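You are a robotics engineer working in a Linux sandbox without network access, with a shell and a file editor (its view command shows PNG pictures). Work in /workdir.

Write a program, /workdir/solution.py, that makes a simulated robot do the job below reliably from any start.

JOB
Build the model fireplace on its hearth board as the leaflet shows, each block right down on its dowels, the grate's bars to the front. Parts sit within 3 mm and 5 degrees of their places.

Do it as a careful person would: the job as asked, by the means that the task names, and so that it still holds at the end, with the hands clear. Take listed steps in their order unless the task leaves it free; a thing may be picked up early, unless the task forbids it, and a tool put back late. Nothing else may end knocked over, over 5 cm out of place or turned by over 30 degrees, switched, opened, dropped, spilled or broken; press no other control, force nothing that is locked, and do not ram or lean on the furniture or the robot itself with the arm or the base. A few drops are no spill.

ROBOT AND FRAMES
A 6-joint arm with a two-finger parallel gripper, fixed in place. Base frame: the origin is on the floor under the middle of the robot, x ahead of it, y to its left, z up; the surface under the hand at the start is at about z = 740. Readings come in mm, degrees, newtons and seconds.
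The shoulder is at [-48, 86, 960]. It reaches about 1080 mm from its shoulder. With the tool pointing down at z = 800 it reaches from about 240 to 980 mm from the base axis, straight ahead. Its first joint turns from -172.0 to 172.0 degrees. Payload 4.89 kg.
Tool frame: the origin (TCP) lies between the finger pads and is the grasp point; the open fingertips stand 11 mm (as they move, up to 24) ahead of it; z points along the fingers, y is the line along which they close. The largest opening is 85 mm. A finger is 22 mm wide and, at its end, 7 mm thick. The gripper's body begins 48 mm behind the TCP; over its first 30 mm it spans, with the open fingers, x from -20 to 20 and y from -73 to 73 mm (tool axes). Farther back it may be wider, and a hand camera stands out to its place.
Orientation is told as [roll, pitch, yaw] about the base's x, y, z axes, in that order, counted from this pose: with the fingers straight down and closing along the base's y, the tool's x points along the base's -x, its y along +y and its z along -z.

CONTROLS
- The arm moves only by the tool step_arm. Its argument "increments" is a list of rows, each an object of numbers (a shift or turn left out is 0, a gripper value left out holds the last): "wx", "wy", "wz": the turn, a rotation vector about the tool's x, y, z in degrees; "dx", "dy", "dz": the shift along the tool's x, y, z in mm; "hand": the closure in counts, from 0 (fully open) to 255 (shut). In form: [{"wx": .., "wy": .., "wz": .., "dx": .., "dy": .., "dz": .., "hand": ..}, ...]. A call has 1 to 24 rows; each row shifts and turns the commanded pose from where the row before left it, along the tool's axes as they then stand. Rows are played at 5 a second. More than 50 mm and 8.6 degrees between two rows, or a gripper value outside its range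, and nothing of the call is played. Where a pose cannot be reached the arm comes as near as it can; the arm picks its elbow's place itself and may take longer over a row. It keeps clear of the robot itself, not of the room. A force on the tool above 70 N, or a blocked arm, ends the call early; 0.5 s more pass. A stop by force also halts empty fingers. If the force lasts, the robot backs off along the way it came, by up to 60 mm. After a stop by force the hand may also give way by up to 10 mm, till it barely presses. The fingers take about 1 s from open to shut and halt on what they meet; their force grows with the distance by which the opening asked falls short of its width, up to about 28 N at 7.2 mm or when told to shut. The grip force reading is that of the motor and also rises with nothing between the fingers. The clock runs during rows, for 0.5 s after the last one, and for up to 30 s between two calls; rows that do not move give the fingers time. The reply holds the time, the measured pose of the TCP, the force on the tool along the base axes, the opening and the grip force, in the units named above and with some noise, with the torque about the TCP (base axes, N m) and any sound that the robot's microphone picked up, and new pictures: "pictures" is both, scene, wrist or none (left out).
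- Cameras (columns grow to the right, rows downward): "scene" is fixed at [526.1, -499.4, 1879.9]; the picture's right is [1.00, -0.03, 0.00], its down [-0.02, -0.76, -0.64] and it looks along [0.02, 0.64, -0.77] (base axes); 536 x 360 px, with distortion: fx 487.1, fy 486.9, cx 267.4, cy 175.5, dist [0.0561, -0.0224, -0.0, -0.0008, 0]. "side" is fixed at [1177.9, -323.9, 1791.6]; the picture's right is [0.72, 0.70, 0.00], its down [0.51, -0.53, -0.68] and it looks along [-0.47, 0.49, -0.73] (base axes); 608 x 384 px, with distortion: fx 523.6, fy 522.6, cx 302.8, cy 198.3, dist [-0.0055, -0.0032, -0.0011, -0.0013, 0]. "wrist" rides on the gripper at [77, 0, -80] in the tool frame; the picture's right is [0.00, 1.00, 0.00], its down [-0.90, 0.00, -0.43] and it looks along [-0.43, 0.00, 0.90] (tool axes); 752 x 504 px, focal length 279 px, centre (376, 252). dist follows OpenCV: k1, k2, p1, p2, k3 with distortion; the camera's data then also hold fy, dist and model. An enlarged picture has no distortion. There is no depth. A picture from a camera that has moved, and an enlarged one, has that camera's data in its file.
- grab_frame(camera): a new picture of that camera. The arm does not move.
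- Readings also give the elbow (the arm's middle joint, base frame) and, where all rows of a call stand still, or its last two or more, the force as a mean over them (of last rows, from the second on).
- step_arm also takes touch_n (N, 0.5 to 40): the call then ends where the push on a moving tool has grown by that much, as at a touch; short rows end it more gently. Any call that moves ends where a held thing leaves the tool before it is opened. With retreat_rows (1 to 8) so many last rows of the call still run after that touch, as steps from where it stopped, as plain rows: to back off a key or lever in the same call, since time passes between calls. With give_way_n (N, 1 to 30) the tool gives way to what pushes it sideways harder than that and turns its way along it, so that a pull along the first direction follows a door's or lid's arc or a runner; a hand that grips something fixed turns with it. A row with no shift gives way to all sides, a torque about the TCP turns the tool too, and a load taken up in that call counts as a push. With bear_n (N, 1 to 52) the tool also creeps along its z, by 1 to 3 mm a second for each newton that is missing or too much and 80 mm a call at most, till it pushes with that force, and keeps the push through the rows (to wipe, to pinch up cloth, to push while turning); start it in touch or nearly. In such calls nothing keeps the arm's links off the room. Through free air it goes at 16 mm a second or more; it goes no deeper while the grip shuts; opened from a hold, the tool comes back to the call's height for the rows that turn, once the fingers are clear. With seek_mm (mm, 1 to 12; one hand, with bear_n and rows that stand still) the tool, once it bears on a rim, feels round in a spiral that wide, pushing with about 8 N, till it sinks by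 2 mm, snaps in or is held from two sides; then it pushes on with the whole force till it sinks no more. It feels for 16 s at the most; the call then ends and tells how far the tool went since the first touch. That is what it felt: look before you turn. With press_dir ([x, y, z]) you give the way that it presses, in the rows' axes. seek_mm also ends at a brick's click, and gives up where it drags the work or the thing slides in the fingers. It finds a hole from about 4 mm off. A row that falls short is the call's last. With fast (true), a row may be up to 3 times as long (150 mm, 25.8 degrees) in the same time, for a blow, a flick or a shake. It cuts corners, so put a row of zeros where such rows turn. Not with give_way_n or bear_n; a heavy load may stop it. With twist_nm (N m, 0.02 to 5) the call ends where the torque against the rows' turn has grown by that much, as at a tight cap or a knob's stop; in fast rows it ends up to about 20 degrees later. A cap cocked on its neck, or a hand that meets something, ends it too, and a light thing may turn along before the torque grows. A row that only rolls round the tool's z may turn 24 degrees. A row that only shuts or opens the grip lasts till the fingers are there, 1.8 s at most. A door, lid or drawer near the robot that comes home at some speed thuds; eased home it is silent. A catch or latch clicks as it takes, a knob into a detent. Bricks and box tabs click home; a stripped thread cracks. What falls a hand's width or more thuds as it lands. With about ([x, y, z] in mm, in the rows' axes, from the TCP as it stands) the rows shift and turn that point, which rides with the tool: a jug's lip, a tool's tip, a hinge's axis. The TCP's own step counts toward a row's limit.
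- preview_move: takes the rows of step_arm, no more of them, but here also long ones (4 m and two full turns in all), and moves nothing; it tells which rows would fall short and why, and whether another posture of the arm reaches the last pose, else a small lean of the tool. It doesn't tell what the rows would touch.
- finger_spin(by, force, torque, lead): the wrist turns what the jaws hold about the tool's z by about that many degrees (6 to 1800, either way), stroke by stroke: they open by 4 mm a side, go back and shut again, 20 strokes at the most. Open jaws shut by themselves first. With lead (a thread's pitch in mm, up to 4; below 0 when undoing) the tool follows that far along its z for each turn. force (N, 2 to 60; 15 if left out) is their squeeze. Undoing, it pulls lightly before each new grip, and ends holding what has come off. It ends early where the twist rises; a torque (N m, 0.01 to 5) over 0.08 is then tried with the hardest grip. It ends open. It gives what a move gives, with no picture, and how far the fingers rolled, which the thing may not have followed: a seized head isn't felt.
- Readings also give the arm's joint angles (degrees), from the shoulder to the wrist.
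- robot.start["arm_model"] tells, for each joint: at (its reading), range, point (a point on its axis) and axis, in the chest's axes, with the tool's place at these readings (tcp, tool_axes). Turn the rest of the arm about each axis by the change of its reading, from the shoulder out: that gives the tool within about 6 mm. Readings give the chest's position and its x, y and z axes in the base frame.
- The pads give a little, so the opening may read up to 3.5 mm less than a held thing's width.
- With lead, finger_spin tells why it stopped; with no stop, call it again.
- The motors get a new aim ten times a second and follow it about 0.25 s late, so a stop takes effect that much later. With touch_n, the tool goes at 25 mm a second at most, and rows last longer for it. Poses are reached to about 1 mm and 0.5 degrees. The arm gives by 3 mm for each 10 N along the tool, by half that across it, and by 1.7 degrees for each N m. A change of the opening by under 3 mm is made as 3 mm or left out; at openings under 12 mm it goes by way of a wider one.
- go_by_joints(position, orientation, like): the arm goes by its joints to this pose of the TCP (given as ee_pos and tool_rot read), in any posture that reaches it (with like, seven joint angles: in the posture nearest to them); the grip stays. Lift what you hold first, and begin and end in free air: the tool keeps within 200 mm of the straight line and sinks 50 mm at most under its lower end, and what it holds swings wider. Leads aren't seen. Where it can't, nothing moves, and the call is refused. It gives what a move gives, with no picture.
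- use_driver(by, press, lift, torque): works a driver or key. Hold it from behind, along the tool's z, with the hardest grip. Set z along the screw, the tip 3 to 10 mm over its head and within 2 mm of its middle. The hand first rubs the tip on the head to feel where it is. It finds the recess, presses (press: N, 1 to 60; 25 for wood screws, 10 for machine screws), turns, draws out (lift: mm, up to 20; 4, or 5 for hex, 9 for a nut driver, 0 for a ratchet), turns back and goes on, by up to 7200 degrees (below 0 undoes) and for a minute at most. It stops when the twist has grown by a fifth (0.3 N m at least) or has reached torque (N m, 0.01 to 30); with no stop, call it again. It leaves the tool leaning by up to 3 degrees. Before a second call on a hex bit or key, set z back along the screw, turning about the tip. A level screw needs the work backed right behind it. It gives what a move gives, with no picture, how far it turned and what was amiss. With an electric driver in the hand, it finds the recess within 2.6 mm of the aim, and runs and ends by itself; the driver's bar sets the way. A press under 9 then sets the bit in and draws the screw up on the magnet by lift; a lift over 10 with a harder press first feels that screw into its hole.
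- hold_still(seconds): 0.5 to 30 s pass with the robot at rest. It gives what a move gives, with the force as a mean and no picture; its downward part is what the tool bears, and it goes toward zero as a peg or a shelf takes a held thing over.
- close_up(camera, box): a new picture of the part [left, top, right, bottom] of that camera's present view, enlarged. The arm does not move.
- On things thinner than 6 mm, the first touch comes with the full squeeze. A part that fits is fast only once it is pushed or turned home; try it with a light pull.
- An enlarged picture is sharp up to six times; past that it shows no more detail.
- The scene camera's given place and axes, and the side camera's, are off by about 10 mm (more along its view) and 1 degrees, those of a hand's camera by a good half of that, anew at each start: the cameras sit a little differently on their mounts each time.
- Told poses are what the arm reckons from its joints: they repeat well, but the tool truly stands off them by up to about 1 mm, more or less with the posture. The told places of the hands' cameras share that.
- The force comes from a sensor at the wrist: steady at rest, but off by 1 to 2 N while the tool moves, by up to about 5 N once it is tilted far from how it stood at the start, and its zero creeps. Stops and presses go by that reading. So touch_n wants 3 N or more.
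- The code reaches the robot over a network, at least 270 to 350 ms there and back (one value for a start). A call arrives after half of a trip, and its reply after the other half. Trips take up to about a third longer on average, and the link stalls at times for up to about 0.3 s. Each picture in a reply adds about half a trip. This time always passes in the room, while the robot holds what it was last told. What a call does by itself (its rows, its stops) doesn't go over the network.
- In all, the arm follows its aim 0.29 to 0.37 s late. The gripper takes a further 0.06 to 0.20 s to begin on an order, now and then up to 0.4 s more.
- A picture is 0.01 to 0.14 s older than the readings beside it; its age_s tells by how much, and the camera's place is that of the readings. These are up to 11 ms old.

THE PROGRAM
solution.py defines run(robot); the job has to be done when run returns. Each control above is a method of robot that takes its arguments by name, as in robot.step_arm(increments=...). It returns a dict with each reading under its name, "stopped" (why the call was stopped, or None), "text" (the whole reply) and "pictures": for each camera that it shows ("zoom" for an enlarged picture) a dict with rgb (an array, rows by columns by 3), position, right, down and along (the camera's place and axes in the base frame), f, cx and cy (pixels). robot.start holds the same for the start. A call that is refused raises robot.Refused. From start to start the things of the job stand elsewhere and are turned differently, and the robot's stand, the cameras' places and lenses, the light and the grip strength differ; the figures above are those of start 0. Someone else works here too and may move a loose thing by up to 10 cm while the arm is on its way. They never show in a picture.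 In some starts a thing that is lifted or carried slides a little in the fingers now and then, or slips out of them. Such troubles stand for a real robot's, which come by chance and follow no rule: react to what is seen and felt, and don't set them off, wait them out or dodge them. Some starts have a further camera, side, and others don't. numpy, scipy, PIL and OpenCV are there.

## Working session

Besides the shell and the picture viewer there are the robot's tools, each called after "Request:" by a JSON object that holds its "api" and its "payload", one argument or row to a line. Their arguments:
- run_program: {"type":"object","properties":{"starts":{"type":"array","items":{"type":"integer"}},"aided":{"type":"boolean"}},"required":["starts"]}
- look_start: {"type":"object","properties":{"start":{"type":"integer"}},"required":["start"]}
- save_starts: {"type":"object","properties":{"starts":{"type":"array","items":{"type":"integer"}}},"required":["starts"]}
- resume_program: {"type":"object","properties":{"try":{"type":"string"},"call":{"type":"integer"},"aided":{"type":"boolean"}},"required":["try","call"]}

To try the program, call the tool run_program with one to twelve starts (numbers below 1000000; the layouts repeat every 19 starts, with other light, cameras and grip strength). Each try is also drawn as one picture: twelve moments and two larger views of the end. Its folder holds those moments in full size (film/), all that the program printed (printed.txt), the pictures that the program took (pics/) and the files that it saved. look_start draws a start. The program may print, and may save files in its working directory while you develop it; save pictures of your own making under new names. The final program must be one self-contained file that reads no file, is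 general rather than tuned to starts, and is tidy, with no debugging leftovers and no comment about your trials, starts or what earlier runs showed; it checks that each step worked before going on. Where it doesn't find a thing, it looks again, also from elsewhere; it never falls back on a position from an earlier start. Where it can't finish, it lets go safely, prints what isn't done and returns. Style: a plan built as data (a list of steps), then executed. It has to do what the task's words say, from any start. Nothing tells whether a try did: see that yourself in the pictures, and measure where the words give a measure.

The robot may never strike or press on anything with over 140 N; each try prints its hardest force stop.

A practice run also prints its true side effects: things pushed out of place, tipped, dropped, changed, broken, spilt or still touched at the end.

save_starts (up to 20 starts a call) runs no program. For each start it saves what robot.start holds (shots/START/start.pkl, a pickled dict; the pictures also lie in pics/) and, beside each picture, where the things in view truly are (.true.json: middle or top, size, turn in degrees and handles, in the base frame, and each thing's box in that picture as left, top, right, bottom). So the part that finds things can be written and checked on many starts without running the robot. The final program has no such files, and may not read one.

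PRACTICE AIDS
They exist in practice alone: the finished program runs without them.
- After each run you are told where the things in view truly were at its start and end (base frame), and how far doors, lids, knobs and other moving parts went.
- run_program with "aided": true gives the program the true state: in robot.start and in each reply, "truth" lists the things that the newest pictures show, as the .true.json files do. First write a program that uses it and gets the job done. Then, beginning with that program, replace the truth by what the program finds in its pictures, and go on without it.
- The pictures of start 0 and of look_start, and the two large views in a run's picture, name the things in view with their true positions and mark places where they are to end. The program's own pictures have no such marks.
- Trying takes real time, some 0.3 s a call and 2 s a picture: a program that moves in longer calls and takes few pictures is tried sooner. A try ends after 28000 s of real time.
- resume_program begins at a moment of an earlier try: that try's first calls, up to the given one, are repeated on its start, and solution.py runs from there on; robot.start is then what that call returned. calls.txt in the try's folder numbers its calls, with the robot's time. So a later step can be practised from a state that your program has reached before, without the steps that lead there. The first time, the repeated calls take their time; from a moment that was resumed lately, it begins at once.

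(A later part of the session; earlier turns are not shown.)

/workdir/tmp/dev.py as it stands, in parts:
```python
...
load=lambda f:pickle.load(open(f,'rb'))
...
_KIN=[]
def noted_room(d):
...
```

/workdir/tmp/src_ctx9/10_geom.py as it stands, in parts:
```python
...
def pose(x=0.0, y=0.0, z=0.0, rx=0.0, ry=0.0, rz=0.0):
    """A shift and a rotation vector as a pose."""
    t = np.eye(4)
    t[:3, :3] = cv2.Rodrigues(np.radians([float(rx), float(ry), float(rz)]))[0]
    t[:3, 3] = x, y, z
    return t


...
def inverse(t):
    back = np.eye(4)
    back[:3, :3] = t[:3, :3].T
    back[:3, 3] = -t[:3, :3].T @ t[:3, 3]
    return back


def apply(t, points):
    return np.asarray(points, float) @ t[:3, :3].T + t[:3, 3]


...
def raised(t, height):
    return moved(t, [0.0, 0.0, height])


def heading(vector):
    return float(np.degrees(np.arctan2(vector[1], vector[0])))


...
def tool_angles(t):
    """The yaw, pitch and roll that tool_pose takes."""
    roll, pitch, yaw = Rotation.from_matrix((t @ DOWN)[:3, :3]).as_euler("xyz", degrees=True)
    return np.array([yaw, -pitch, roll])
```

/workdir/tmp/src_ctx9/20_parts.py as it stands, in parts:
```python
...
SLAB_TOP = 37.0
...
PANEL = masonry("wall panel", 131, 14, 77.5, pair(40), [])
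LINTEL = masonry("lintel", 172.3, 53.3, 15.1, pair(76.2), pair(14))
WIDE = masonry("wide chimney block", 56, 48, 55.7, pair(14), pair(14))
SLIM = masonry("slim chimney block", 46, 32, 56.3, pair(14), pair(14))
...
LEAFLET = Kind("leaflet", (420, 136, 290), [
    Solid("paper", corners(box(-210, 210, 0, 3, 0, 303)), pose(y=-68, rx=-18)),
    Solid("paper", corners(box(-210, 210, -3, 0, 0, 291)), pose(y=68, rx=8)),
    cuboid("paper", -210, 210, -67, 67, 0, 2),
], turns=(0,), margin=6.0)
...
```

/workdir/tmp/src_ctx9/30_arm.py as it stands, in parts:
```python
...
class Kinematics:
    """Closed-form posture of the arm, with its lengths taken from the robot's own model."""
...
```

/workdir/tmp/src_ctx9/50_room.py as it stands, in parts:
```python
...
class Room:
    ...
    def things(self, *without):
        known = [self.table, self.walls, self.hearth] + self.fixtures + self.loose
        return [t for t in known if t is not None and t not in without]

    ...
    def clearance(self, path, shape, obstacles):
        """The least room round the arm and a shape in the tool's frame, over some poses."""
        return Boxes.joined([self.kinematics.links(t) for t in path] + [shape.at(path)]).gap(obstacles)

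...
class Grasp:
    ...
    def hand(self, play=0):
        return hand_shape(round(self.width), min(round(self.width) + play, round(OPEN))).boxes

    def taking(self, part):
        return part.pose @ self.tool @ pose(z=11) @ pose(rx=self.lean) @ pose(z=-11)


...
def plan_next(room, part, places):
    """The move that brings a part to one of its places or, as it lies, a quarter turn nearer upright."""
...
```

```bash
cd /workdir && python3 tmp/sum.py runs/029_start200 runs/029_start202 runs/029_start207 | cut -c1-900; ls runs/029_start200 | tail -8; ls runs/030_start308; grep -c . runs/030_start30*/calls.txt
```

```text
== runs/029_start200
 S#1:0/6.8 cal 0.84 8.6 S#3:12/6.9
c36 grate LOOK#5 [198.0].: stand 0.0
c57 left log rac DROPPED log rack row 9/18#20 0.0 [-232.0, 1.1, 52.0] TROUBLE fall S#22:10/6.7 fallen log rack#23 0.83 [8.6, -0.0, 0.1, 10.0] S#24:11/6.7 LANDED log rack#25 0.7 [-237.4, -3.8, 11.2, 0.0] LANDED log rack#26 0.84 [341.0, 111.1, 11.2, 0.0]
c94 left log rac....: stand 0.1
c119 right log ra DROPPED log rack row 14/23#46 0.0 [181.8, -20.7, 26.8] TROUBLE fall S#48:9/6.2 fallen log rack#49 0.8 [7.9, 0.1, 10.0, -0.1] S#50:10/6.2 LANDED log rack#51 1.62 [-48.4, 16.5, 48.2, 0.0] LANDED log rack#52 0.84 [205.5, -23.7, 12.2, 90.0]
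c166 right log ra (shift) DROPPED log rack row 22/32#60 0.0 [195.4, -67.0, 27.3] TROUBLE fall S#62:9/6.6 fallen log rack#63 0.77 [8.0, 0.2, -0.0, 10.0] S#64:10/6.6 LANDED log rack#65 1.7 [-48.6, 16.5, 48.2, 0.0] LANDED log rack#66 0.78 [209.7, -69.2, 11.2, 0.0]
c213 right log ra DROPPED log rack row 1/10#74 0.0 [212.9, -29.0, 22.3] TROUBLE fall S#76:9/6.5 fallen log rack#77 0.85 [7.7, 0.1, 0.0, 10.0] S#78:10/6.5 LANDED log rack#79 1.72 [-48.6, 16.4, 48.2, 0.0] LANDED log rack#80 0.76 [197.3, -58.8, 11.2, 0.0]
c261 right log ra HEARTH#89 0.68 [-1.2, 0.0]: stand 0.2
c281 chimney brea HEARTH#99 0.62 [1.1, -0.3]...... p3:1.7 p12:-0.0 PRESS20 [0.2, -0.0]
c317 left pier........ p3:2.1 p12:-0.9 PRESS20 [0.1, 0.1]
c355 right pier DROPPED brick pier row 2/18#136 0.0 [393.7, -30.7, 29.0] TROUBLE fall S#138:6/6.8 fallen brick pier#139 0.82 [8.2, -0.0, -0.0, 10.0] S#140:7/6.8 LANDED brick pier#141 3.49 [-76.4, 23.3, 79.2, 0.0] LANDED brick pier#142 3.47 [412.1, -28.1, 42.2, 0.0]
c397 right pier:: p3:2.6 p12:0.1 PRESS20 [0.1, 0.2]
c430 wall panel DROPPED wall panel row 14/20#162 0.0 [-56.9, 91.2, 101.0] TROUBLE fall S#164:5/6.8 fallen wall panel#165 0.78 [7.6, -0.0, -0.1, 10.0] S#166:6/6.8 LANDED wall panel#167 0.86 [-12.7, 81.4, 39.2, 0.0]
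c461 wall panel TROUBLE the fingers met something on their way to  S#172:5/6.5 fallen wall panel#173 0.7 [6.7, 0.0, -0.1, 10.0] S#174:6/6.5
c487 wall panel LOOK#176 [57.0] TROUBLE the fingers met something on their way to  S#179:5/7.1 fallen wall panel#180 0.72 [7.5, -0.0, -0.0, 10.0] S#181:6/7.1
c515 wall panel TROUBLE the fingers met something on their way to  S#186:5/6.3 fallen wall panel#187 0.75 [7.7, 0.0, -0.1, 10.0] S#188:6/6.3
c544 wall panel TROUBLE the fingers met something on their way to  S#193:5/6.8 fallen wall panel#194 0.66 [6.3, 0.0, -0.2, 10.0] S#195:6/6.3
c570 wall panel TROUBLE the fingers met something on their way to  S#200:5/6.9 fallen wall panel#201 0.77 [7.7, 0.0, 0.0, 10.0] S#202:6/6.9
c598 wall panel TROUBLE the fingers met something on their way to  S#207:5/6.6 fallen wall panel#208 0.76 [7.4, -0.0, -0.0, 10.0] S#209:6/6.6
c627 wall panel TROUBLE the fingers met something on their way to  S#214:5/6.5 fallen wall panel#215 0.66 [7.0, 0.1, -0.2, 10.0] S#216:6/6.5
c653 wall panel TROUBLE the fingers met something on their way to  S#221:5/7.2 fallen wall panel#222 0.77 [7.3, 0.1, 0.0, 10.0] S#223:6/7.2
c681 wall panel TROUBLE the fingers met something on their way to  end#228 0.0 []
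== runs/029_start202
 S#1:0/6.1 cal 0.79 7.9 S#3:12/6.6
c36 grate DROPPED fire grate row 4/17#9 0.0 [90.5, 126.7, 20.3] TROUBLE fall S#11:11/6.9 fallen fire grate#12 0.92 [9.6, 0.0, 0.1, 10.0] S#13:12/6.9 LANDED fire grate#14 4.16 [93.1, 127.7, 10.5, 0.0]
c74 grate DROPPED fire grate row 6/10#20 0.0 [18.5, 78.1, 58.7] TROUBLE fall S#22:11/6.8 fallen fire grate#23 0.82 [8.6, -0.1, 10.0, 0.0] S#24:12/6.8 LANDED fire grate#25 4.49 [25.1, 81.8, 10.5, 90.0] TROUBLE the grate can't be reached S#27:11/6.2 fallen fire grate#28 0.79 [7.7, -0.1, 10.0, -0.3] S#29:12/6.2 TROUBLE the grate can't be reached S#31:11/5.9 fallen fire grate#32 0.83 [8.3, -0.1, 10.0, 0.0] S#33:12/5.9 TROUBLE the grate can't be reached S#35:11/6.4 fallen fire grate#36 0.85 [7.9, -0.1, 10.0, -0.1] S#37:12/6.4 TROUBLE the grate can't be reached S#39:11/6.0 fallen fire grate#40 0.85 [8.2, -0.1, 10.0, -0.1] S#41:12/6.0 TROUBLE the grate can't be reached S#43:11/6.2 fallen fire grate#44 0.85 [8.7, -0.1, 10.0, 0.0] S#45:12/6.2 TROUBLE the grate can't be reached S#47:11/6.5 fallen fire grate#48 0.81 [8.0, -0.1, 10.0, -0.1] S#49:12/6.5 TROUBLE the grate can't be reached S#51:11/6.3 
== runs/029_start207
 S#1:0/6.9 cal 0.78 7.3 S#3:12/7.3
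c36 grate DROPPED fire grate row 5/20#9 0.0 [-212.8, -154.1, 20.3] TROUBLE fall S#11:11/6.7 fallen fire grate#12 0.94 [9.5, 0.1, 0.0, 10.0] S#13:12/6.7 LANDED fire grate#14 3.23 [-228.9, -163.6, 9.7, 0.0]
c73 grate..... stand 0.7
c98 left log rac........ stand 0.0
c126 right log ra......: stand 0.1
c153 chimney brea.: p3:1.5 p12:0.2 PRESS20 [-0.1, -0.1]
c187 left pier LOOK#77 [289.0] TROUBLE something has been moved S#79:8/7.1
c206 left pier LOOK#81 [199.0]..: p3:7.2 p12:7.1..... p3:6.9@0.0,1.3 p12:6.9@0.0,1.3... p3:1.2@-0.0,-1.3 p12:-0.1@-0.0,-1.3 PRESS20 [-0.2, 0.0]
c259 right pier LOOK#110 [765.0] TROUBLE something has been moved S#112:7/7.0
c277 right pier LOOK#114 [683.0] DROPPED brick pier row 13/25#118 0.0 [11.5, -169.4, 29.0] TROUBLE fall S#120:6/7.2 fallen brick pier#121 0.84 [8.4, 0.0, -0.0, 10.0] S#122:7/7.2 LANDED brick pier#123 3.08 [1.9, -141.8, 41.7, 0.0] LANDED brick pier#124 3.08 [-76.9, 22.2, 78.7, 0.0]
c318 right pier..... p3:2.9 p12:-0.0 PRESS20 [-0.2, -0.2]
c355 wall panel LOOK#143 [73.0] DROPPED wall panel row 19/20#147 0.0 [-0.0, 42.2, 150.5] TROUBLE fall S#149:5/6.6 fallen wall panel#150 0.67 [1.1, 0.0, 3.4, 9.4] S#151:6/6.6 LANDED wall panel#152 1.38 [-65.9, 96.5, 38.7, 20.0] TROUBLE the wall panel can't be reached S#154:5/6.8 fallen wall panel#155 0.71 [0.9, -0.0, 3.4, 9.4] S#156:6/6.8 TROUBLE the wall panel can't be reached S#158:5/6.9 fallen wall panel#159 0.71 [1.0, 0.0, 3.4, 9.4] S#160:6/6.9 TROUBLE the wall panel can't be reached S#162:5/6.5 fallen wall panel#163 0.7 [0.8, -0.0, 3.4, 9.4] S#164:6/6.5 TROUBLE the wall panel can't be reached S#166:5/6.7 fallen wall panel#167 0.64 [0.9, 0.1, -3.3, 9.4] S#168:6/6.3 TROUBLE the wall panel can't be reached S#170:5/6.8 fallen wall panel#171 0.69 [1.2, -0.0, 3.4, 9.4] S#172:6/6.8 TROUBLE the wall panel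 can't be reached S#174:5/6.7 fallen wall panel#175 0.66 [1.7, 0.0, -3.4, 9.4] S#176:6/6
n221_survey.pkl
n223_survey.pkl
n225_lookout.pkl
n226_pre.pkl
n228_end.pkl
printed.txt
solution.py
start.pkl
calls.txt
film
film.png
pics
printed.txt
solution.py
runs/030_start304/calls.txt:455
runs/030_start305/calls.txt:426
runs/030_start306/calls.txt:429
runs/030_start307/calls.txt:530
runs/030_start308/calls.txt:670
runs/030_start309/calls.txt:455
```

```bash
cd /workdir && for d in runs/02[1-8]_start*; do n=$(grep -c "left the tool" $d/log.txt 2>/dev/null); echo -n "$(basename $d):$n "; done; echo; head -c 600 runs/030_start308/calls.txt
```

```text
021_start20:2 021_start22:0 021_start24:0 021_start25:0 021_start28:0 021_start34:0 021_start35:0 021_start36:0 022_start19:0 022_start21:2 022_start26:0 022_start30:2 022_start32:0 022_start33:2 022_start37:0 022_start41:2 023_start19:0 024_start19:0 025_start19:0 026_start38:2 026_start39:0 026_start40:0 026_start42:0 026_start43:0 026_start44:0 026_start46:0 026_start52:0 027_start45:6 027_start47:2 027_start49:0 027_start51:0 027_start57:2 027_start58:4 027_start60:0 027_start71:0 028_start102:2 028_start104:6 028_start108:0 028_start113:10 028_start115:0 028_start117:0 028_start123:4 028_start134:0 
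1 1.1 s step_arm
2 2.8 s step_arm
3 3.2 s close_up
4 6.1 s step_arm
5 6.4 s close_up
6 9.2 s step_arm
7 9.5 s close_up
8 13.0 s step_arm
9 15.4 s step_arm
10 15.7 s close_up
11 18.1 s step_arm
12 18.4 s close_up
13 20.8 s step_arm
14 21.1 s close_up
15 23.5 s step_arm
16 23.8 s close_up
17 29.3 s step_arm
18 29.7 s close_up
19 32.0 s step_arm
20 32.4 s close_up
21 34.8 s step_arm
22 35.1 s close_up
23 37.4 s step_arm
24 37.7 s close_up
25 46.8 s step_arm
26 47.2 s close_up
27 50.9 s step_arm
28 51.3 s close_up
29 55.1 s step_arm
30 55.4 s close_up
31 57.5 s step_arm
32 57.9 s close_up
33 61.2 
```

```bash
cd /workdir && grep -c DROPPED runs/029_*/log.txt; sed -n '/ 168 \|^168 /,+8p' runs/029_start200/log.txt | cut -c1-220; grep "== wall" runs/029_start200/log.txt | cut -c1-200; cat tmp/t47.py; python3 tmp/t47.py 029_start200/n170 029_start200/n177
```

```text
runs/029_start200/log.txt:6
runs/029_start201/log.txt:7
runs/029_start202/log.txt:2
runs/029_start203/log.txt:3
runs/029_start204/log.txt:5
runs/029_start205/log.txt:4
runs/029_start206/log.txt:1
runs/029_start207/log.txt:3
168 c461 == wall panel 1.00 [0.0, -0.0, 0.0, -48.0, -0.0, 75.7, 49.0, 113.5, 0.0, 0.0, 10.0] 
169 c463 lookout    0.00 [] 
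170 c466 pre        0.89 [0.5, 0.0, 0.0, 0.0, 0.0, 0.0, 20.0] true-est(tool) [-0.1, 0.5, -0.4] yaw -0 tilt 0
171 c468 TROUBLE the fingers met something on their way to the wall panel 0.00 [] 
172 c487 survey     5.00 [10.0, 6.5, 7.5, 7.6, 8.8, 8.3, 9.0] 
173 c487 fallen wall panel 0.70 [6.7, 0.0, -0.1, 10.0] true-est(tool) [0.6, -0.9, -0.2] yaw -0 tilt 0
174 c487 survey     6.00 [10.0, 6.5, 7.5, 7.6, 8.8, 8.3, 9.0, 6.7] 
175 c487 == wall panel 1.00 [0.0, -0.0, 0.0, -48.0, -0.0, 75.7, 49.0, 113.5, 0.0, 0.0, 10.0] 
176 c489 lookout    57.00 [57.0] 
157 c430 == wall panel 1.00 [180.0, -0.0, 0.0, 48.0, 0.0, 75.7, 43.0, 113.5, 0.0, 0.0, 10.0] 
168 c461 == wall panel 1.00 [0.0, -0.0, 0.0, -48.0, -0.0, 75.7, 49.0, 113.5, 0.0, 0.0, 10.0] 
175 c487 == wall panel 1.00 [0.0, -0.0, 0.0, -48.0, -0.0, 75.7, 49.0, 113.5, 0.0, 0.0, 10.0] 
182 c515 == wall panel 1.00 [0.0, -0.0, 0.0, -48.0, -0.0, 75.7, 49.0, 113.5, 0.0, 0.0, 10.0] 
189 c544 == wall panel 1.00 [-0.0, -0.0, 0.0, -48.0, 0.0, 75.7, 49.0, 113.5, 0.0, 0.0, 10.0] 
196 c570 == wall panel 1.00 [-0.0, -0.0, 0.0, -48.0, 0.0, 75.7, 49.0, 113.5, 0.0, 0.0, 10.0] 
203 c598 == wall panel 1.00 [-0.0, -0.0, 0.0, -48.0, 0.0, 75.7, 49.0, 113.5, 0.0, 0.0, 10.0] 
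210 c627 == wall panel 1.00 [0.0, -0.0, 0.0, -48.0, -0.0, 75.7, 49.0, 113.5, 0.0, 0.0, 10.0] 
217 c653 == wall panel 1.00 [0.0, -0.0, 0.0, -48.0, -0.0, 75.7, 49.0, 113.5, 0.0, 0.0, 10.0] 
224 c681 == wall panel 1.00 [0.0, -0.0, 0.0, -48.0, -0.0, 75.7, 49.0, 113.5, 0.0, 0.0, 10.0] 
exec(open('/workdir/tmp/rooms.py').read())
ims=[]
for f in sys.argv[1:]:
    v,t,o,d=noted(glob.glob(f'/workdir/runs/{f}_*.pkl')[0])
    im=np.ascontiguousarray(d['picture']['rgb'][...,::-1]); im=(255*(im/255)**0.7).astype('u1')
    for ol in outlines([v],t,o,1.5):
        for q,fo in zip(v.pixels(apply(t.pose,ol.points)),ol.found): cv2.circle(im,tuple((q*16).astype(int)),32,(0,255,0) if fo else (0,0,255),-1,cv2.LINE_AA,4)
    wire(im,v,v.hand,col=(255,128,0)); cv2.putText(im,f,(5,20),0,0.7,(0,255,255),2); ims.append(im)
sheet(ims,3,'/workdir/tmp/o.png',620)
```

View /workdir/tmp/o.png

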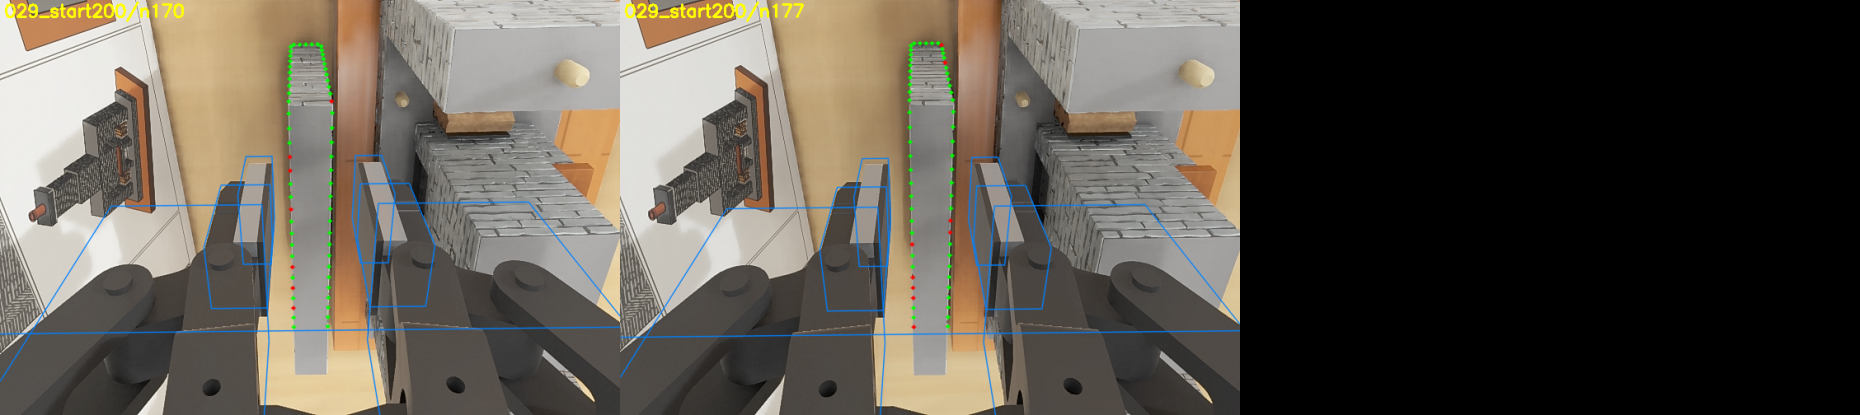

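```bash
cd /workdir && cat > tmp/t61.py <<'E'
exec(open('/workdir/tmp/rooms.py').read())
run='/workdir/runs/029_start200'; _KIN[:]=[Kinematics(load(run+'/start.pkl'))]
d=load(run+'/n170_pre.pkl'); room=noted_room(d)
part=[t for t in room.loose if t.kind is PANEL][0]; part.pose=d['pose']
m=plan_next(room,part,[(0,room.hearth.pose@pose(0,42.2,SLAB_TOP,rz=t)) for t in(0,180)])
at=m.grasp.taking(part); print(m.grasp.lean,m.grasp.play,m.lift,tool_angles(at))
for h in (49,30,20,10,0):
  print(h,[(t.kind.name,round(room.clearance([raised(at,h)],m.grasp.hand(m.grasp.play),t.boxes),1)) for t in room.things() if t not in room.loose])
print([ (t['name'],t['centre'],t['yaw'],t['tilt']) for t in d['truth'] if t['name'] in('leaflet','brick wall panel')])
print([(t.middle,heading(t.pose[:,0])) for t in room.fixtures if t.kind is LEAFLET])
print(apply(inverse(room.hearth.pose),[t.pose[:3,3] for t in room.fixtures if t.kind is LEAFLET]))
E
python3 tmp/t61.py; sed -n 462,470p runs/029_start200/calls.txt
```

```text
0 10 48.999974253858724 [132.32  -0.     0.  ]
49 [('table', 30.0), ('walls', 30.0), ('hearth board', 19.9), ('leaflet', 30.0), ('tape roll', 30.0), ('clutter', 30.0)]
30 [('table', 30.0), ('walls', 30.0), ('hearth board', 4.0), ('leaflet', 30.0), ('tape roll', 30.0), ('clutter', 30.0)]
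20 [('table', 30.0), ('walls', 30.0), ('hearth board', 3.1), ('leaflet', 30.0), ('tape roll', 30.0), ('clutter', 30.0)]
10 [('table', 30.0), ('walls', 30.0), ('hearth board', 3.1), ('leaflet', 30.0), ('tape roll', 30.0), ('clutter', 30.0)]
0 [('table', 30.0), ('walls', 30.0), ('hearth board', 3.1), ('leaflet', 30.0), ('tape roll', 30.0), ('clutter', 30.0)]
[('brick wall panel', [603.0, 364.0, 779.0], -48.0, 0), ('leaflet', [686.0, 473.0, 885.0], -45.0, 0)]
[(array([688.96, 472.33, 884.83]), -45.147803960239656)]
[[-33.28 218.19   0.  ]]
462 1097.4 s step_arm
463 1097.8 s close_up
464 1099.5 s step_arm
465 1102.1 s step_arm
466 1102.4 s close_up
467 1103.8 s step_arm
468 1106.9 s step_arm
469 1108.6 s step_arm
470 1114.4 s step_arm
```

```bash
cd /workdir && grep -n -B8 -A8 "c871" runs/029_start201/log.txt | cut -c1-230 | head -40; python3 tmp/sum.py runs/029_start201 | tail -22 | sed -E 's/S#[0-9]+:[0-9]+\/[0-9.]+//g; s/wide chimney block/W/g' | cut -c1-420
```

```text
324-321 c856 LANDED wide chimney block 4.35 [371.4, 19.1, 28.8, 90.0] 
325-322 c856 == wide chimney block 0.00 [0.0, -61.0, 0.0, 26.0, -0.0, 31.2, 43.3, 61.4, 10.0, 0.0, 0.0] 
326-323 c860 lookout    0.00 [] 
327-324 c863 pre        0.96 [-0.0, 0.2, 0.4, 0.1, 0.0, 0.0, 20.0] true-est(tool) [0.1, -0.1, -0.6] yaw 90 tilt 90
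328-325 c866 grip       0.10 [-0.3, -0.6, -0.4, -0.0, -0.1, -0.1] 
329-326 c867 gripped    0.00 [] true-est(tool) [0.3, -0.7, -0.3] yaw -17 tilt 90
330-    stop c870: stopped in row 4: the held thing left the tool; the commanded pose is now the measured one [273.  47.  31.]
331-327 c870 TROUBLE stopped in row 4: the held thing left the tool; the commanded pose is now the measured one 0.00 [] 
332:    stop c871: stopped in row 4: the force on the tool passed its limit at 83 N (the readings are from after the stop); the c [297.  98.  62.]
333:328 c871 TROUBLE stopped in row 4: the force on the tool passed its limit at 83 N (the readings are from after the stop); the commanded pose is now the measured one 0.00 [] 
334-329 c888 survey     3.00 [9.5, 7.1, 7.5, 8.9, 9.6] 
335-330 c900 fallen wide chimney block 0.83 [8.0, -0.0, 0.1, 10.0] true-est(tool) [0.1, 0.7, -0.5] yaw -0 tilt 0
336-331 c900 survey     4.00 [9.5, 7.1, 7.5, 8.9, 9.6, 8.1] 
337-332 c900 == wide chimney block 1.00 [-90.0, -0.0, 0.0, 0.0, 0.0, 49.5, 50.0, 50.0, 0.0, 0.0, 10.0] 
338-333 c902 lookout    149.00 [149.0] 
339-334 c905 pre        0.97 [0.2, 0.1, 0.0, 0.0, 0.0, -0.1, 20.0] true-est(tool) [-0.1, 0.7, -0.4] yaw -0 tilt 0
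340-335 c905 == wide chimney block 0.00 [90.0, -29.0, 180.0, -0.0, -3.6, 3.4, 43.0, 56.8, 0.0, 0.0, -10.0] 
341-336 c907 lookout    57.00 [57.0] 
c452 wall panel (shift): stand 0.6
c470 wall panel (shift) !stop c480: stopped in row 3: LEFT; the commanded pose is now the measured one [ 60. 14 TROUBLE stopped in row 3: the held thing left the   fallen wall panel#181 0.79 [7.6, 10.0, -0.0, 0.0] 
c505 wall panel (shift) LOOK#184 [299.0, 110.0].. stand -0.0
c525 wall panel...: p3:72.6@0.0,1.6: p3:5.1@0.0,0.2 p12:0.2@0.0,0.2 PRESS20 [0.1, 0.2]
c563 lintel.: p3:2.0 p12:0.1 PRESS20 [0.2, -0.0]
c594 wide chimney DROPPED W row 10/16#228 0.0 [101.6, -2.0, 158.6] TROUBLE fall  fallen W#231 0.19 [0.5, -0.5, 9.8, -1.7] fallen W#232 0.69 [7.0, 10.0, 0.0, -0.0]  LANDED W#234 3.66 [256.7, 17.6, 28.8, 90.0]
c638 wide chimney (shift): stand 0.8
c655 wide chimney
c661 wide chimney (shift) DROPPED W row 2/12#251 0.0 [342.2, 64.5, 93.2] TROUBLE fall  fallen W#254 0.85 [8.0, 0.0, -0.0, 10.0]  LANDED W#256 4.03 [359.4, 76.5, 31.8, 0.0]
c699 wide chimney
c704 wide chimney (shift) PRE#262 0.69 held#265 0.89 (0.0 0.0 0.0)  [-2.6 -0.1 -6.6] y 25 t 90....... stand -0.0
c727 wide chimney (shift) PRE#276 0.66 held#279 0.53 (0.0 0.0 0.0)  [-6.1 0.0 3.7] y 0 t 180:... stand 8.4...: stand 0.4
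c756 wide chimney (shift) !stop c768: stopped in row 24: LEFT; the commanded pose is now the measured one [310.   TROUBLE stopped in row 24: the held thing left the  fallen W#298 0.83 [7.9, -0.0, -0.1, 10.0] 
c797 wide chimney
c802 wide chimney (shift) held#308 0.92 (0.0 0.0 0.0)  [-2.4 0.4 -6.6] y 45 t 90: stand 0.0
c819 wide chimney (shift) PRE#313 0.57 DROPPED W row 5/6#316 0.0 [327.0, -15.1, 71.6] TROUBLE fall  fallen W#319 0.71 [6.9, 10.0, -0.0, 0.1]  LANDED W#321 4.35 [371.4, 19.1, 28.8, 90.0]
c856 wide chimney (shift) !stop c870: stopped in row 4: LEFT; the commanded pose is now the measured one [273.  4 TROUBLE stopped in row 4: the held thing left the  !stop c871: stopped in row 4: the force on the tool passed its limit at 83 N (the readings are from after the s TROUBLE stopped in row 4: the force on the tool pa  fallen W#330 0.83 [8.0, -0.0, 0.1, 10.0] 
c900 wide chimney LOOK#333 [149.0]
c905 wide chimney (shift) LOOK#336 [57.0] !stop c915: stopped in row 3: LEFT; the commanded pose is now the measured one [299.  8 TROUBLE stopped in row 3: the held thing left the  TROUBLE the W has left the finger  fallen W#343 0.76 [7.5, -0.0, 0.1, 10.0] 
c944 wide chimney
c950 wide chimney (shift) !stop c961: stopped in row 1: LEFT; the commanded pose is now the measured one [269.  8 TROUBLE stopped in row 1: the held thing left the   fallen W#355 0.65 [6.5, 10.0, 0.1, -0.0] 
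c988 wide chimney (shift) !stop c1001: stopped in row 14: LEFT; the commanded pose is now the measured one [340.  DROPPED W row 27/33#362 0.0 [317.0, 78.0, 32.0] TROUBLE fall !stop c1003: stopped in row 3: LEFT; the commanded pose is now the measured one
```

```bash
cd /workdir && cat src/40_vision* | sed -n '1,330p'
```

```text
# ---------------------------------------------------------------- pictures

def log_colour(rgb, blur=0.8):
    logs = np.log(cv2.GaussianBlur(rgb.astype(np.float32), (0, 0), blur) + 8)
    yellow = logs[..., 1] - logs[..., 2]
    return np.dstack([yellow, logs[..., 0] - logs[..., 1] - 0.42 * yellow, logs[..., 1]])


def shades(colour):
    """Colours in units that mix in a straight line across a blurred edge."""
    yellow, red, light = np.moveaxis(np.asarray(colour, np.float32), -1, 0)
    r, g, b = np.exp(light + red + 0.42 * yellow), np.exp(light), np.exp(light - yellow)
    return np.stack([(g - b) / 0.1, (r - g - 0.42 * (g - b)) / 0.08, g / 0.25], -1)


def disc(size):
    return cv2.getStructuringElement(cv2.MORPH_ELLIPSE, (size, size))


@dataclass
class Camera:
    """What is learnt about the wrist camera: its mount's error, its lens and the table's colour."""

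    mount: np.ndarray = field(default_factory=lambda: np.eye(4))
    zoom: float = 0.9985
    wood: np.ndarray = None

    def learn_wood(self, pictures):
        colours = np.vstack([log_colour(p["rgb"])[::4, ::4].reshape(-1, 3) for p in pictures])
        wood = (colours[:, 0] > 0.22) & (np.abs(colours[:, 1]) < 0.13) & (colours[:, 2] > 4.3)
        if wood.mean() < 0.02:
            raise Trouble("the table is not in sight")
        self.wood = np.median(colours[wood], axis=0)


class View:
    """A wrist picture, with the hand as it stood."""

    def __init__(self, camera, picture, hand=None):
        self.camera = camera
        self.hand = hand
        self.focal = picture["f"]
        self.centre = np.array([picture["cx"], picture["cy"]]) - 0.5
        self.shape = np.array(picture["rgb"].shape[1::-1])
        left, _, right = np.linalg.svd(np.stack([picture[k] for k in ("right", "down", "along")], 1))
        self.told = pose(*picture["position"])
        self.told[:3, :3] = left @ right
        self.colour = (log_colour(picture["rgb"]) - camera.wood).astype(np.float32)
        self.shades = shades(self.colour)

    @property
    def pose(self):
        return self.told @ self.camera.mount

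    def pixels(self, points):
        seen = apply(inverse(self.pose), points)
        return seen[..., :2] / np.maximum(seen[..., 2:], 1.0) * self.focal * self.camera.zoom + self.centre

    def rays(self, pixels):
        flat = (pixels - self.centre) / (self.focal * self.camera.zoom)
        return unit(np.c_[flat, np.ones(len(flat))]) @ self.pose[:3, :3].T

    def shows(self, pixels, border=0):
        return ((pixels >= border) & (pixels <= self.shape - 1 - border)).all(-1)

    def scale(self, point):
        """Pixels to a mm at a point."""
        return self.focal / max(apply(inverse(self.pose), point)[2], 1.0)

    @staticmethod
    def sample(image, pixels, outside=0):
        grid = pixels.reshape(len(pixels), -1, 2).astype(np.float32)
        found = cv2.remap(image, grid, None, cv2.INTER_LINEAR, borderValue=(outside,) * 4)
        return found.reshape(pixels.shape[:-1] + image.shape[2:])

    def bare_table(self):
        """The pixels that show the table top."""
        yellow, red, light = cv2.split(self.colour)
        wood = (np.abs(yellow) < 0.12) & (np.abs(red) < 0.06) & (light > -0.7)
        if wood.mean() > 0.1:
            yellow, red, light = (c - np.median(c[wood]) for c in (yellow, red, light))
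        size = 2 * int(self.focal / 65) + 1
        groove = cv2.morphologyEx(light, cv2.MORPH_BLACKHAT, disc(size))
        glare = 0.45 * np.maximum(light, 0)
        other = (yellow < -0.12 - glare) | (yellow > 0.4) | (red > 0.13) | (light < -0.95) | (groove > 0.14)
        return 1 - cv2.morphologyEx(other.astype(np.uint8), cv2.MORPH_CLOSE, disc(size))

    def silhouette(self, things):
        mask = np.zeros(self.shape[::-1], np.uint8)
        back = inverse(self.pose)
        for thing in things:
            for solid in thing.kind.solids:
                points = apply(back @ thing.pose, solid.points)
                near, far = points[points[:, 2] < 20], points[points[:, 2] >= 20]
                if len(far):
                    share = (20 - near[:, None, 2:]) / (far[:, 2:] - near[:, None, 2:])
                    cut = (near[:, None] + share * (far - near[:, None])).reshape(-1, 3)
                    pixels = self.pixels(apply(self.pose, np.vstack([far, cut])))
                    cv2.fillConvexPoly(mask, cv2.convexHull(pixels.round().astype(np.int32)), 1)
        return mask

    def unexplained(self, things):
        """The pixels that show neither the bare table, which comes first, nor any of the things."""
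        table, *others = things
        size = 2 * int(self.focal / 130) + 1
        known = cv2.dilate(self.silhouette(others + ([self.hand] if self.hand else [])), disc(size))
        return cv2.erode(self.silhouette([table]), disc(3 * size)) & (1 - known) & (1 - self.bare_table)

    def cast(self, pixels, things):
        """The solid that each pixel shows (None for the background), and how far off it is."""
        rays = self.rays(pixels)
        nearest = np.full(len(rays), np.inf)
        solids = np.full(len(rays), None)
        low, high = pixels.min(0), pixels.max(0)
        for thing in things + ([self.hand] if self.hand else []):
            outline = self.pixels(thing.points)
            if (outline.max(0) < low).any() or (outline.min(0) > high).any():
                continue
            back = inverse(thing.pose)
            origin, turned_rays = apply(back, self.pose[:3, 3]), rays @ back[:3, :3].T
            for solid in thing.kind.solids:
                depth = solid.hit(origin, turned_rays)
                solids[depth < nearest] = solid
                nearest = np.minimum(nearest, depth)
        return solids, nearest

    def edges(self, blur):
        """For each pixel how clear an edge it lies on, and that edge's direction at twice its angle."""
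        smooth = cv2.GaussianBlur(self.colour * np.float32([2, 2, 1]), (0, 0), blur)
        across, down = (cv2.Sobel(smooth, -1, dx, 1 - dx, scale=blur / 8) for dx in (1, 0))
        both = np.dstack([(across ** 2 - down ** 2).sum(2), 2 * (across * down).sum(2)])
        strength = np.sqrt(np.linalg.norm(both, axis=2, keepdims=True))
        return both / (strength + 1e-6) / (strength + 0.05)

    def lines(self):
        return self.edges(self.focal / 280)


def finishes(solids):
    return np.array([s.finish if s else "stone" for s in solids])


def shades_of(solids):
    return shades([FINISH[name] for name in finishes(solids)])


@dataclass
class Outline:
    """Points on a part's visible edges, and where the picture shows those edges."""

    view: View
    points: np.ndarray
    normals: np.ndarray
    contrast: np.ndarray
    hollow: np.ndarray
    marks: np.ndarray = None
    found: np.ndarray = None

    @classmethod
    def of(cls, view, thing, others):
        points, normals, owners = [], [], []
        spacing = np.clip(max(thing.kind.size) * view.scale(thing.middle) / 6, 3, 7)
        for solid in thing.kind.solids:
            pixels = view.pixels(apply(thing.pose, solid.points))
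            ring = cv2.convexHull(pixels.astype(np.float32), returnPoints=False)[:, 0]
            sides = pixels[np.roll(ring, -1)] - pixels[ring]
            counts = np.linalg.norm(sides, axis=1) / (1.5 if solid.finish == "hole" else spacing)
            due = np.cumsum(np.minimum(counts, 24)).round().astype(int)
            for a, b, along, count in zip(ring, np.roll(ring, -1), sides, np.diff(due, prepend=0)):
                share = (np.arange(count)[:, None] + 0.5) / max(count, 1)
                points += list(solid.points[a] + share * (solid.points[b] - solid.points[a]))
                normals += [unit(np.array([along[1], -along[0]]))] * count
                owners += [solid] * count
        points, normals = np.reshape(points, (-1, 3)), np.reshape(normals, (-1, 2))
        pixels = view.pixels(apply(thing.pose, points))
        keep = view.shows(pixels, 3)
        if not keep.any():
            return cls(view, points[keep], normals[keep], points[keep], keep[keep])
        beside = np.vstack([pixels - 0.8 * normals, pixels + 1.5 * normals])
        inner, outer = np.split(view.cast(beside, [thing] + others)[0], 2)
        contrast = shades_of(outer) - shades_of(inner)
        keep &= (inner == np.array(owners)) & (finishes(outer) != "hand")
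        keep &= np.linalg.norm(contrast, axis=1) > 1.2
        return cls(view, points[keep], normals[keep], contrast[keep], finishes(inner)[keep] == "hole")

    def search(self, at, reach):
        """Look along each normal for the change of colour that is due there; a hole may be light or dark."""
        pixels = self.view.pixels(apply(at, self.points))
        steps = np.arange(-np.ceil(reach) - 1, np.ceil(reach) + 1.5)
        tangents = self.normals[:, ::-1] * [1, -1]
        grid = (pixels[:, None, None] + steps[:, None, None] * self.normals[:, None, None]
                + np.array([-1.0, 0.0, 1.0])[:, None] * tangents[:, None, None])
        colour = View.sample(self.view.shades, grid, np.nan).mean(2)
        profile = np.einsum("nsc,nc->ns", colour, unit(self.contrast))
        rise = np.nan_to_num(profile[:, 2:] - profile[:, :-2])
        rise /= np.linalg.norm(self.contrast, axis=1, keepdims=True)
        rise[self.hollow] = 2 * np.abs(rise[self.hollow])
        best = np.argmax(rise * np.exp(-0.7 * (steps[1:-1] / reach) ** 2), axis=1)
        best = np.clip(best, 1, rise.shape[1] - 2)
        before, peak, after = (rise[np.arange(len(best)), best + k] for k in (-1, 0, 1))
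        bend = np.minimum(before - 2 * peak + after, -1e-6)
        offset = steps[best + 1] + np.clip(0.5 * (before - after) / bend, -1, 1)
        self.marks = pixels + offset[:, None] * self.normals
        self.found = (peak > 0.12) & (peak >= before) & (peak >= after)

    def misfit(self, at):
        """How far the found edges lie from the part's edges, in pixels."""
        error = ((self.view.pixels(apply(at, self.points)) - self.marks) * self.normals).sum(1)
        return error[self.found]


def outlines(views, thing, others, reach):
    """The thing's outline in each view that shows it, sought within reach (mm)."""
    seen = [Outline.of(view, thing, others) for view in views]
    seen = [o for o in seen if len(o.points) >= 6]
    for outline in seen:
        outline.search(thing.pose, max(reach * outline.view.scale(thing.middle), 2.5))
    return seen


def tally(seen, thing, tolerance):
    """How many edge points the pictures show within tolerance (mm), and how many are due; holes count double."""
    near = due = 0
    for outline in seen:
        weights = 1 + outline.hollow
        limit = max(1.2, tolerance * outline.view.scale(thing.middle))
        near += weights[outline.found] @ (np.abs(outline.misfit(thing.pose)) < limit)
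        due += weights.sum()
    return near, due


def support(seen, thing, tolerance):
    """The share of the due edges that the pictures show."""
    near, due = tally(seen, thing, tolerance)
    return near / max(due, 12)


def right_way_up(views, ways, others):
    """Of some ways for a part to fill one space, the one whose holes and dowels the views bear out best."""
    counts = [tally(outlines(views, way, others, 1.5), way, 0.9) for way in ways]
    return ways[np.argmax([3 * near - due for near, due in counts])]


def solve(errors, spread, softness):
    """Robust Gauss-Newton for a few numbers, each held near zero by its spread."""
    values = np.zeros(len(spread))
    for _ in range(5):
        now = errors(values)
        slope = np.stack([(errors(values + step) - now) / 1e-3 for step in 1e-3 * np.eye(len(spread))], 1)
        weight = 1 / (softness ** 2 + now ** 2)
        hold = 1 / np.square(spread)
        values -= np.linalg.solve((slope.T * weight) @ slope + np.diag(hold),
                                  (slope.T * weight) @ now + hold * values)
    return values


LEVEL = (10, 10, 0, 0, 0, 15)
ANYHOW = (3, 3, 3, 3, 3, 3)


def fit(views, thing, others, reaches=(6, 3, 1.5, 0.8), freedom=LEVEL):
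    """The thing moved onto its edges in the views, and how well they bear it out.

    freedom tells how far it may shift along and turn about the base's axes.
    """
    free = np.flatnonzero(freedom)
    pivot = pose(*thing.middle)
    held = inverse(pivot) @ thing.pose
    total = np.zeros(6)

    def placed(change):
        values = total.copy()
        values[free] += change
        return pivot @ pose(*values) @ held

    for reach in reaches:
        seen = outlines(views, thing, others, reach)
        if sum(o.found.sum() for o in seen) < 8:
            return thing, 0.0
        softness = max(0.5, reach * np.mean([o.view.scale(thing.middle) for o in seen]) / 4)
        total[free] += solve(lambda change: np.concatenate([o.misfit(placed(change)) for o in seen]),
                             np.array(freedom, float)[free], softness)
        thing = Thing(thing.kind, placed(0.0))
    reach = max(reaches[-1], 1.5)
    return thing, support(outlines(views, thing, others, reach), thing, 0.6 * reach)


def calibrate(camera, views, hearth, others, rise):
    """Fit the camera's mount and the hearth's pose, its height within rise, to several views."""
    seen = []
    for reach in (16, 10, 6, 3, 1.5, 1, 0.8):
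        seen = outlines(views, hearth, others, reach)
        if len(seen) < 3:
            return hearth, 0.0
        mount, zoom, at = camera.mount, camera.zoom, hearth.pose

        def errors(change):
            camera.mount, camera.zoom = mount @ pose(*change[:6]), zoom + change[6] / 100
            hearth.pose = at @ pose(*change[7:10], rz=change[10])
            return np.concatenate([o.misfit(hearth.pose) for o in seen])

        errors(solve(errors, [5, 5, 8, 0.6, 0.6, 0.6, 0.02, 10, 10, rise, 3],
                     max(0.5, reach / 2)))
    return hearth, support(seen, hearth, 0.5)


PALM = np.cos(np.radians(63))


class Imprint:
    """The edges that a part shows as it is gripped; by them it is followed in the fingers."""

    def __init__(self, view, part):
        edges = view.edges(1.5)
        strength = np.linalg.norm(edges, axis=2)
        fingers = Thing(Kind("fingers", (0, 0, 0), view.hand.kind.solids[:6]), view.hand.pose)
        inside = cv2.dilate(view.silhouette([part]), disc(9)) > cv2.dilate(view.silhouette([fingers]), disc(5))
        peaks = inside & (strength >= cv2.dilate(strength, disc(5))) & (strength > 0.25)
        pixels = np.argwhere(peaks)[np.argsort(-strength[peaks])[:600], ::-1].astype(float)
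        pixels = pixels[view.rays(pixels) @ view.hand.pose[:3, 2] > PALM]
        if len(pixels) < 30:
            raise Trouble(f"the {part.kind.name} can't be seen in the fingers")
        inward = unit(view.pixels(part.middle) - pixels)
        depth = np.full(len(pixels), np.inf)
        for step in range(0, 12, 2):
            depth = np.where(np.isinf(depth), view.cast(pixels + step * inward, [part])[1], depth)
        pixels, depth = pixels[np.isfinite(depth)], depth[np.isfinite(depth)]
        self.points = apply(inverse(view.hand.pose), view.pose[:3, 3] + view.rays(pixels) * depth[:, None])
```

```bash
cd /workdir && cat tmp/t59.py; python3 tmp/t47.py 029_start201/n334 029_start201/n324 029_start201/n326
```

```text
exec(open('/workdir/tmp/rooms.py').read())
def tally(seen,thing,tol,only=False):
    near=due=0
    for o in seen:
        w=1+o.hollow; lim=max(1.2,tol*o.view.scale(thing.middle))
        near+=w[o.found]@(np.abs(o.misfit(thing.pose))<lim); due+=w.sum()
    return near,due
cases=[('021_start20',107,WIDE),('021_start20',120,WIDE),('022_start30',63,PIER),('022_start30',73,PIER),('022_start30',85,PIER),('027_start45',211,POT),('027_start45',215,POT),('027_start47',175,POT),
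('028_start104',101,PANEL),('028_start104',112,PANEL),('028_start113',97,PIER),('028_start113',107,PIER),('028_start123',16,GRATE),('028_start123',25,GRATE),('028_start102',94,PANEL),('026_start52',6,POT),('028_start113',24,RACK),('027_start57',12,GRATE)]
for run,n,kind in cases:
    d=load(f'/workdir/runs/{run}/n{n:03d}_survey.pkl'); views=unpack(d); room=noted_room(d)
    t=min([t for t in room.loose if t.kind is kind],key=lambda t:(t.upright,-max(v.scale(t.middle) for v in best_views(views,t.middle,30))))
    vs=sorted(best_views(views,t.middle,len(views)),key=lambda v:-v.scale(t.middle))[:4]
    tr=min([x for x in d['truth'] if x['name'].endswith(kind.name)],key=lambda x:np.linalg.norm(x['centre']-t.middle)); row=[]
    for flip in [f for f in kind.flips if np.allclose(np.abs(np.diag(f)),1)]:
        th=Thing(kind,t.pose@flip); near,due=tally(outlines(vs,th,room.things(t),1.5),th,0.9)
        mid=apply(th.pose,(kind.points.min(0)+kind.points.max(0))/2)
        row.append('%s z%+.0f %d/%d e%.0f off%.0f'%('',flip[2,2],near,due,2.2*near-0.6*due,np.linalg.norm(mid-tr['centre'])))
    print(run,n,kind.name[-6:],'up%.0f'%t.pose[2,2],'tilt',tr['tilt'],'|'.join(row))
```

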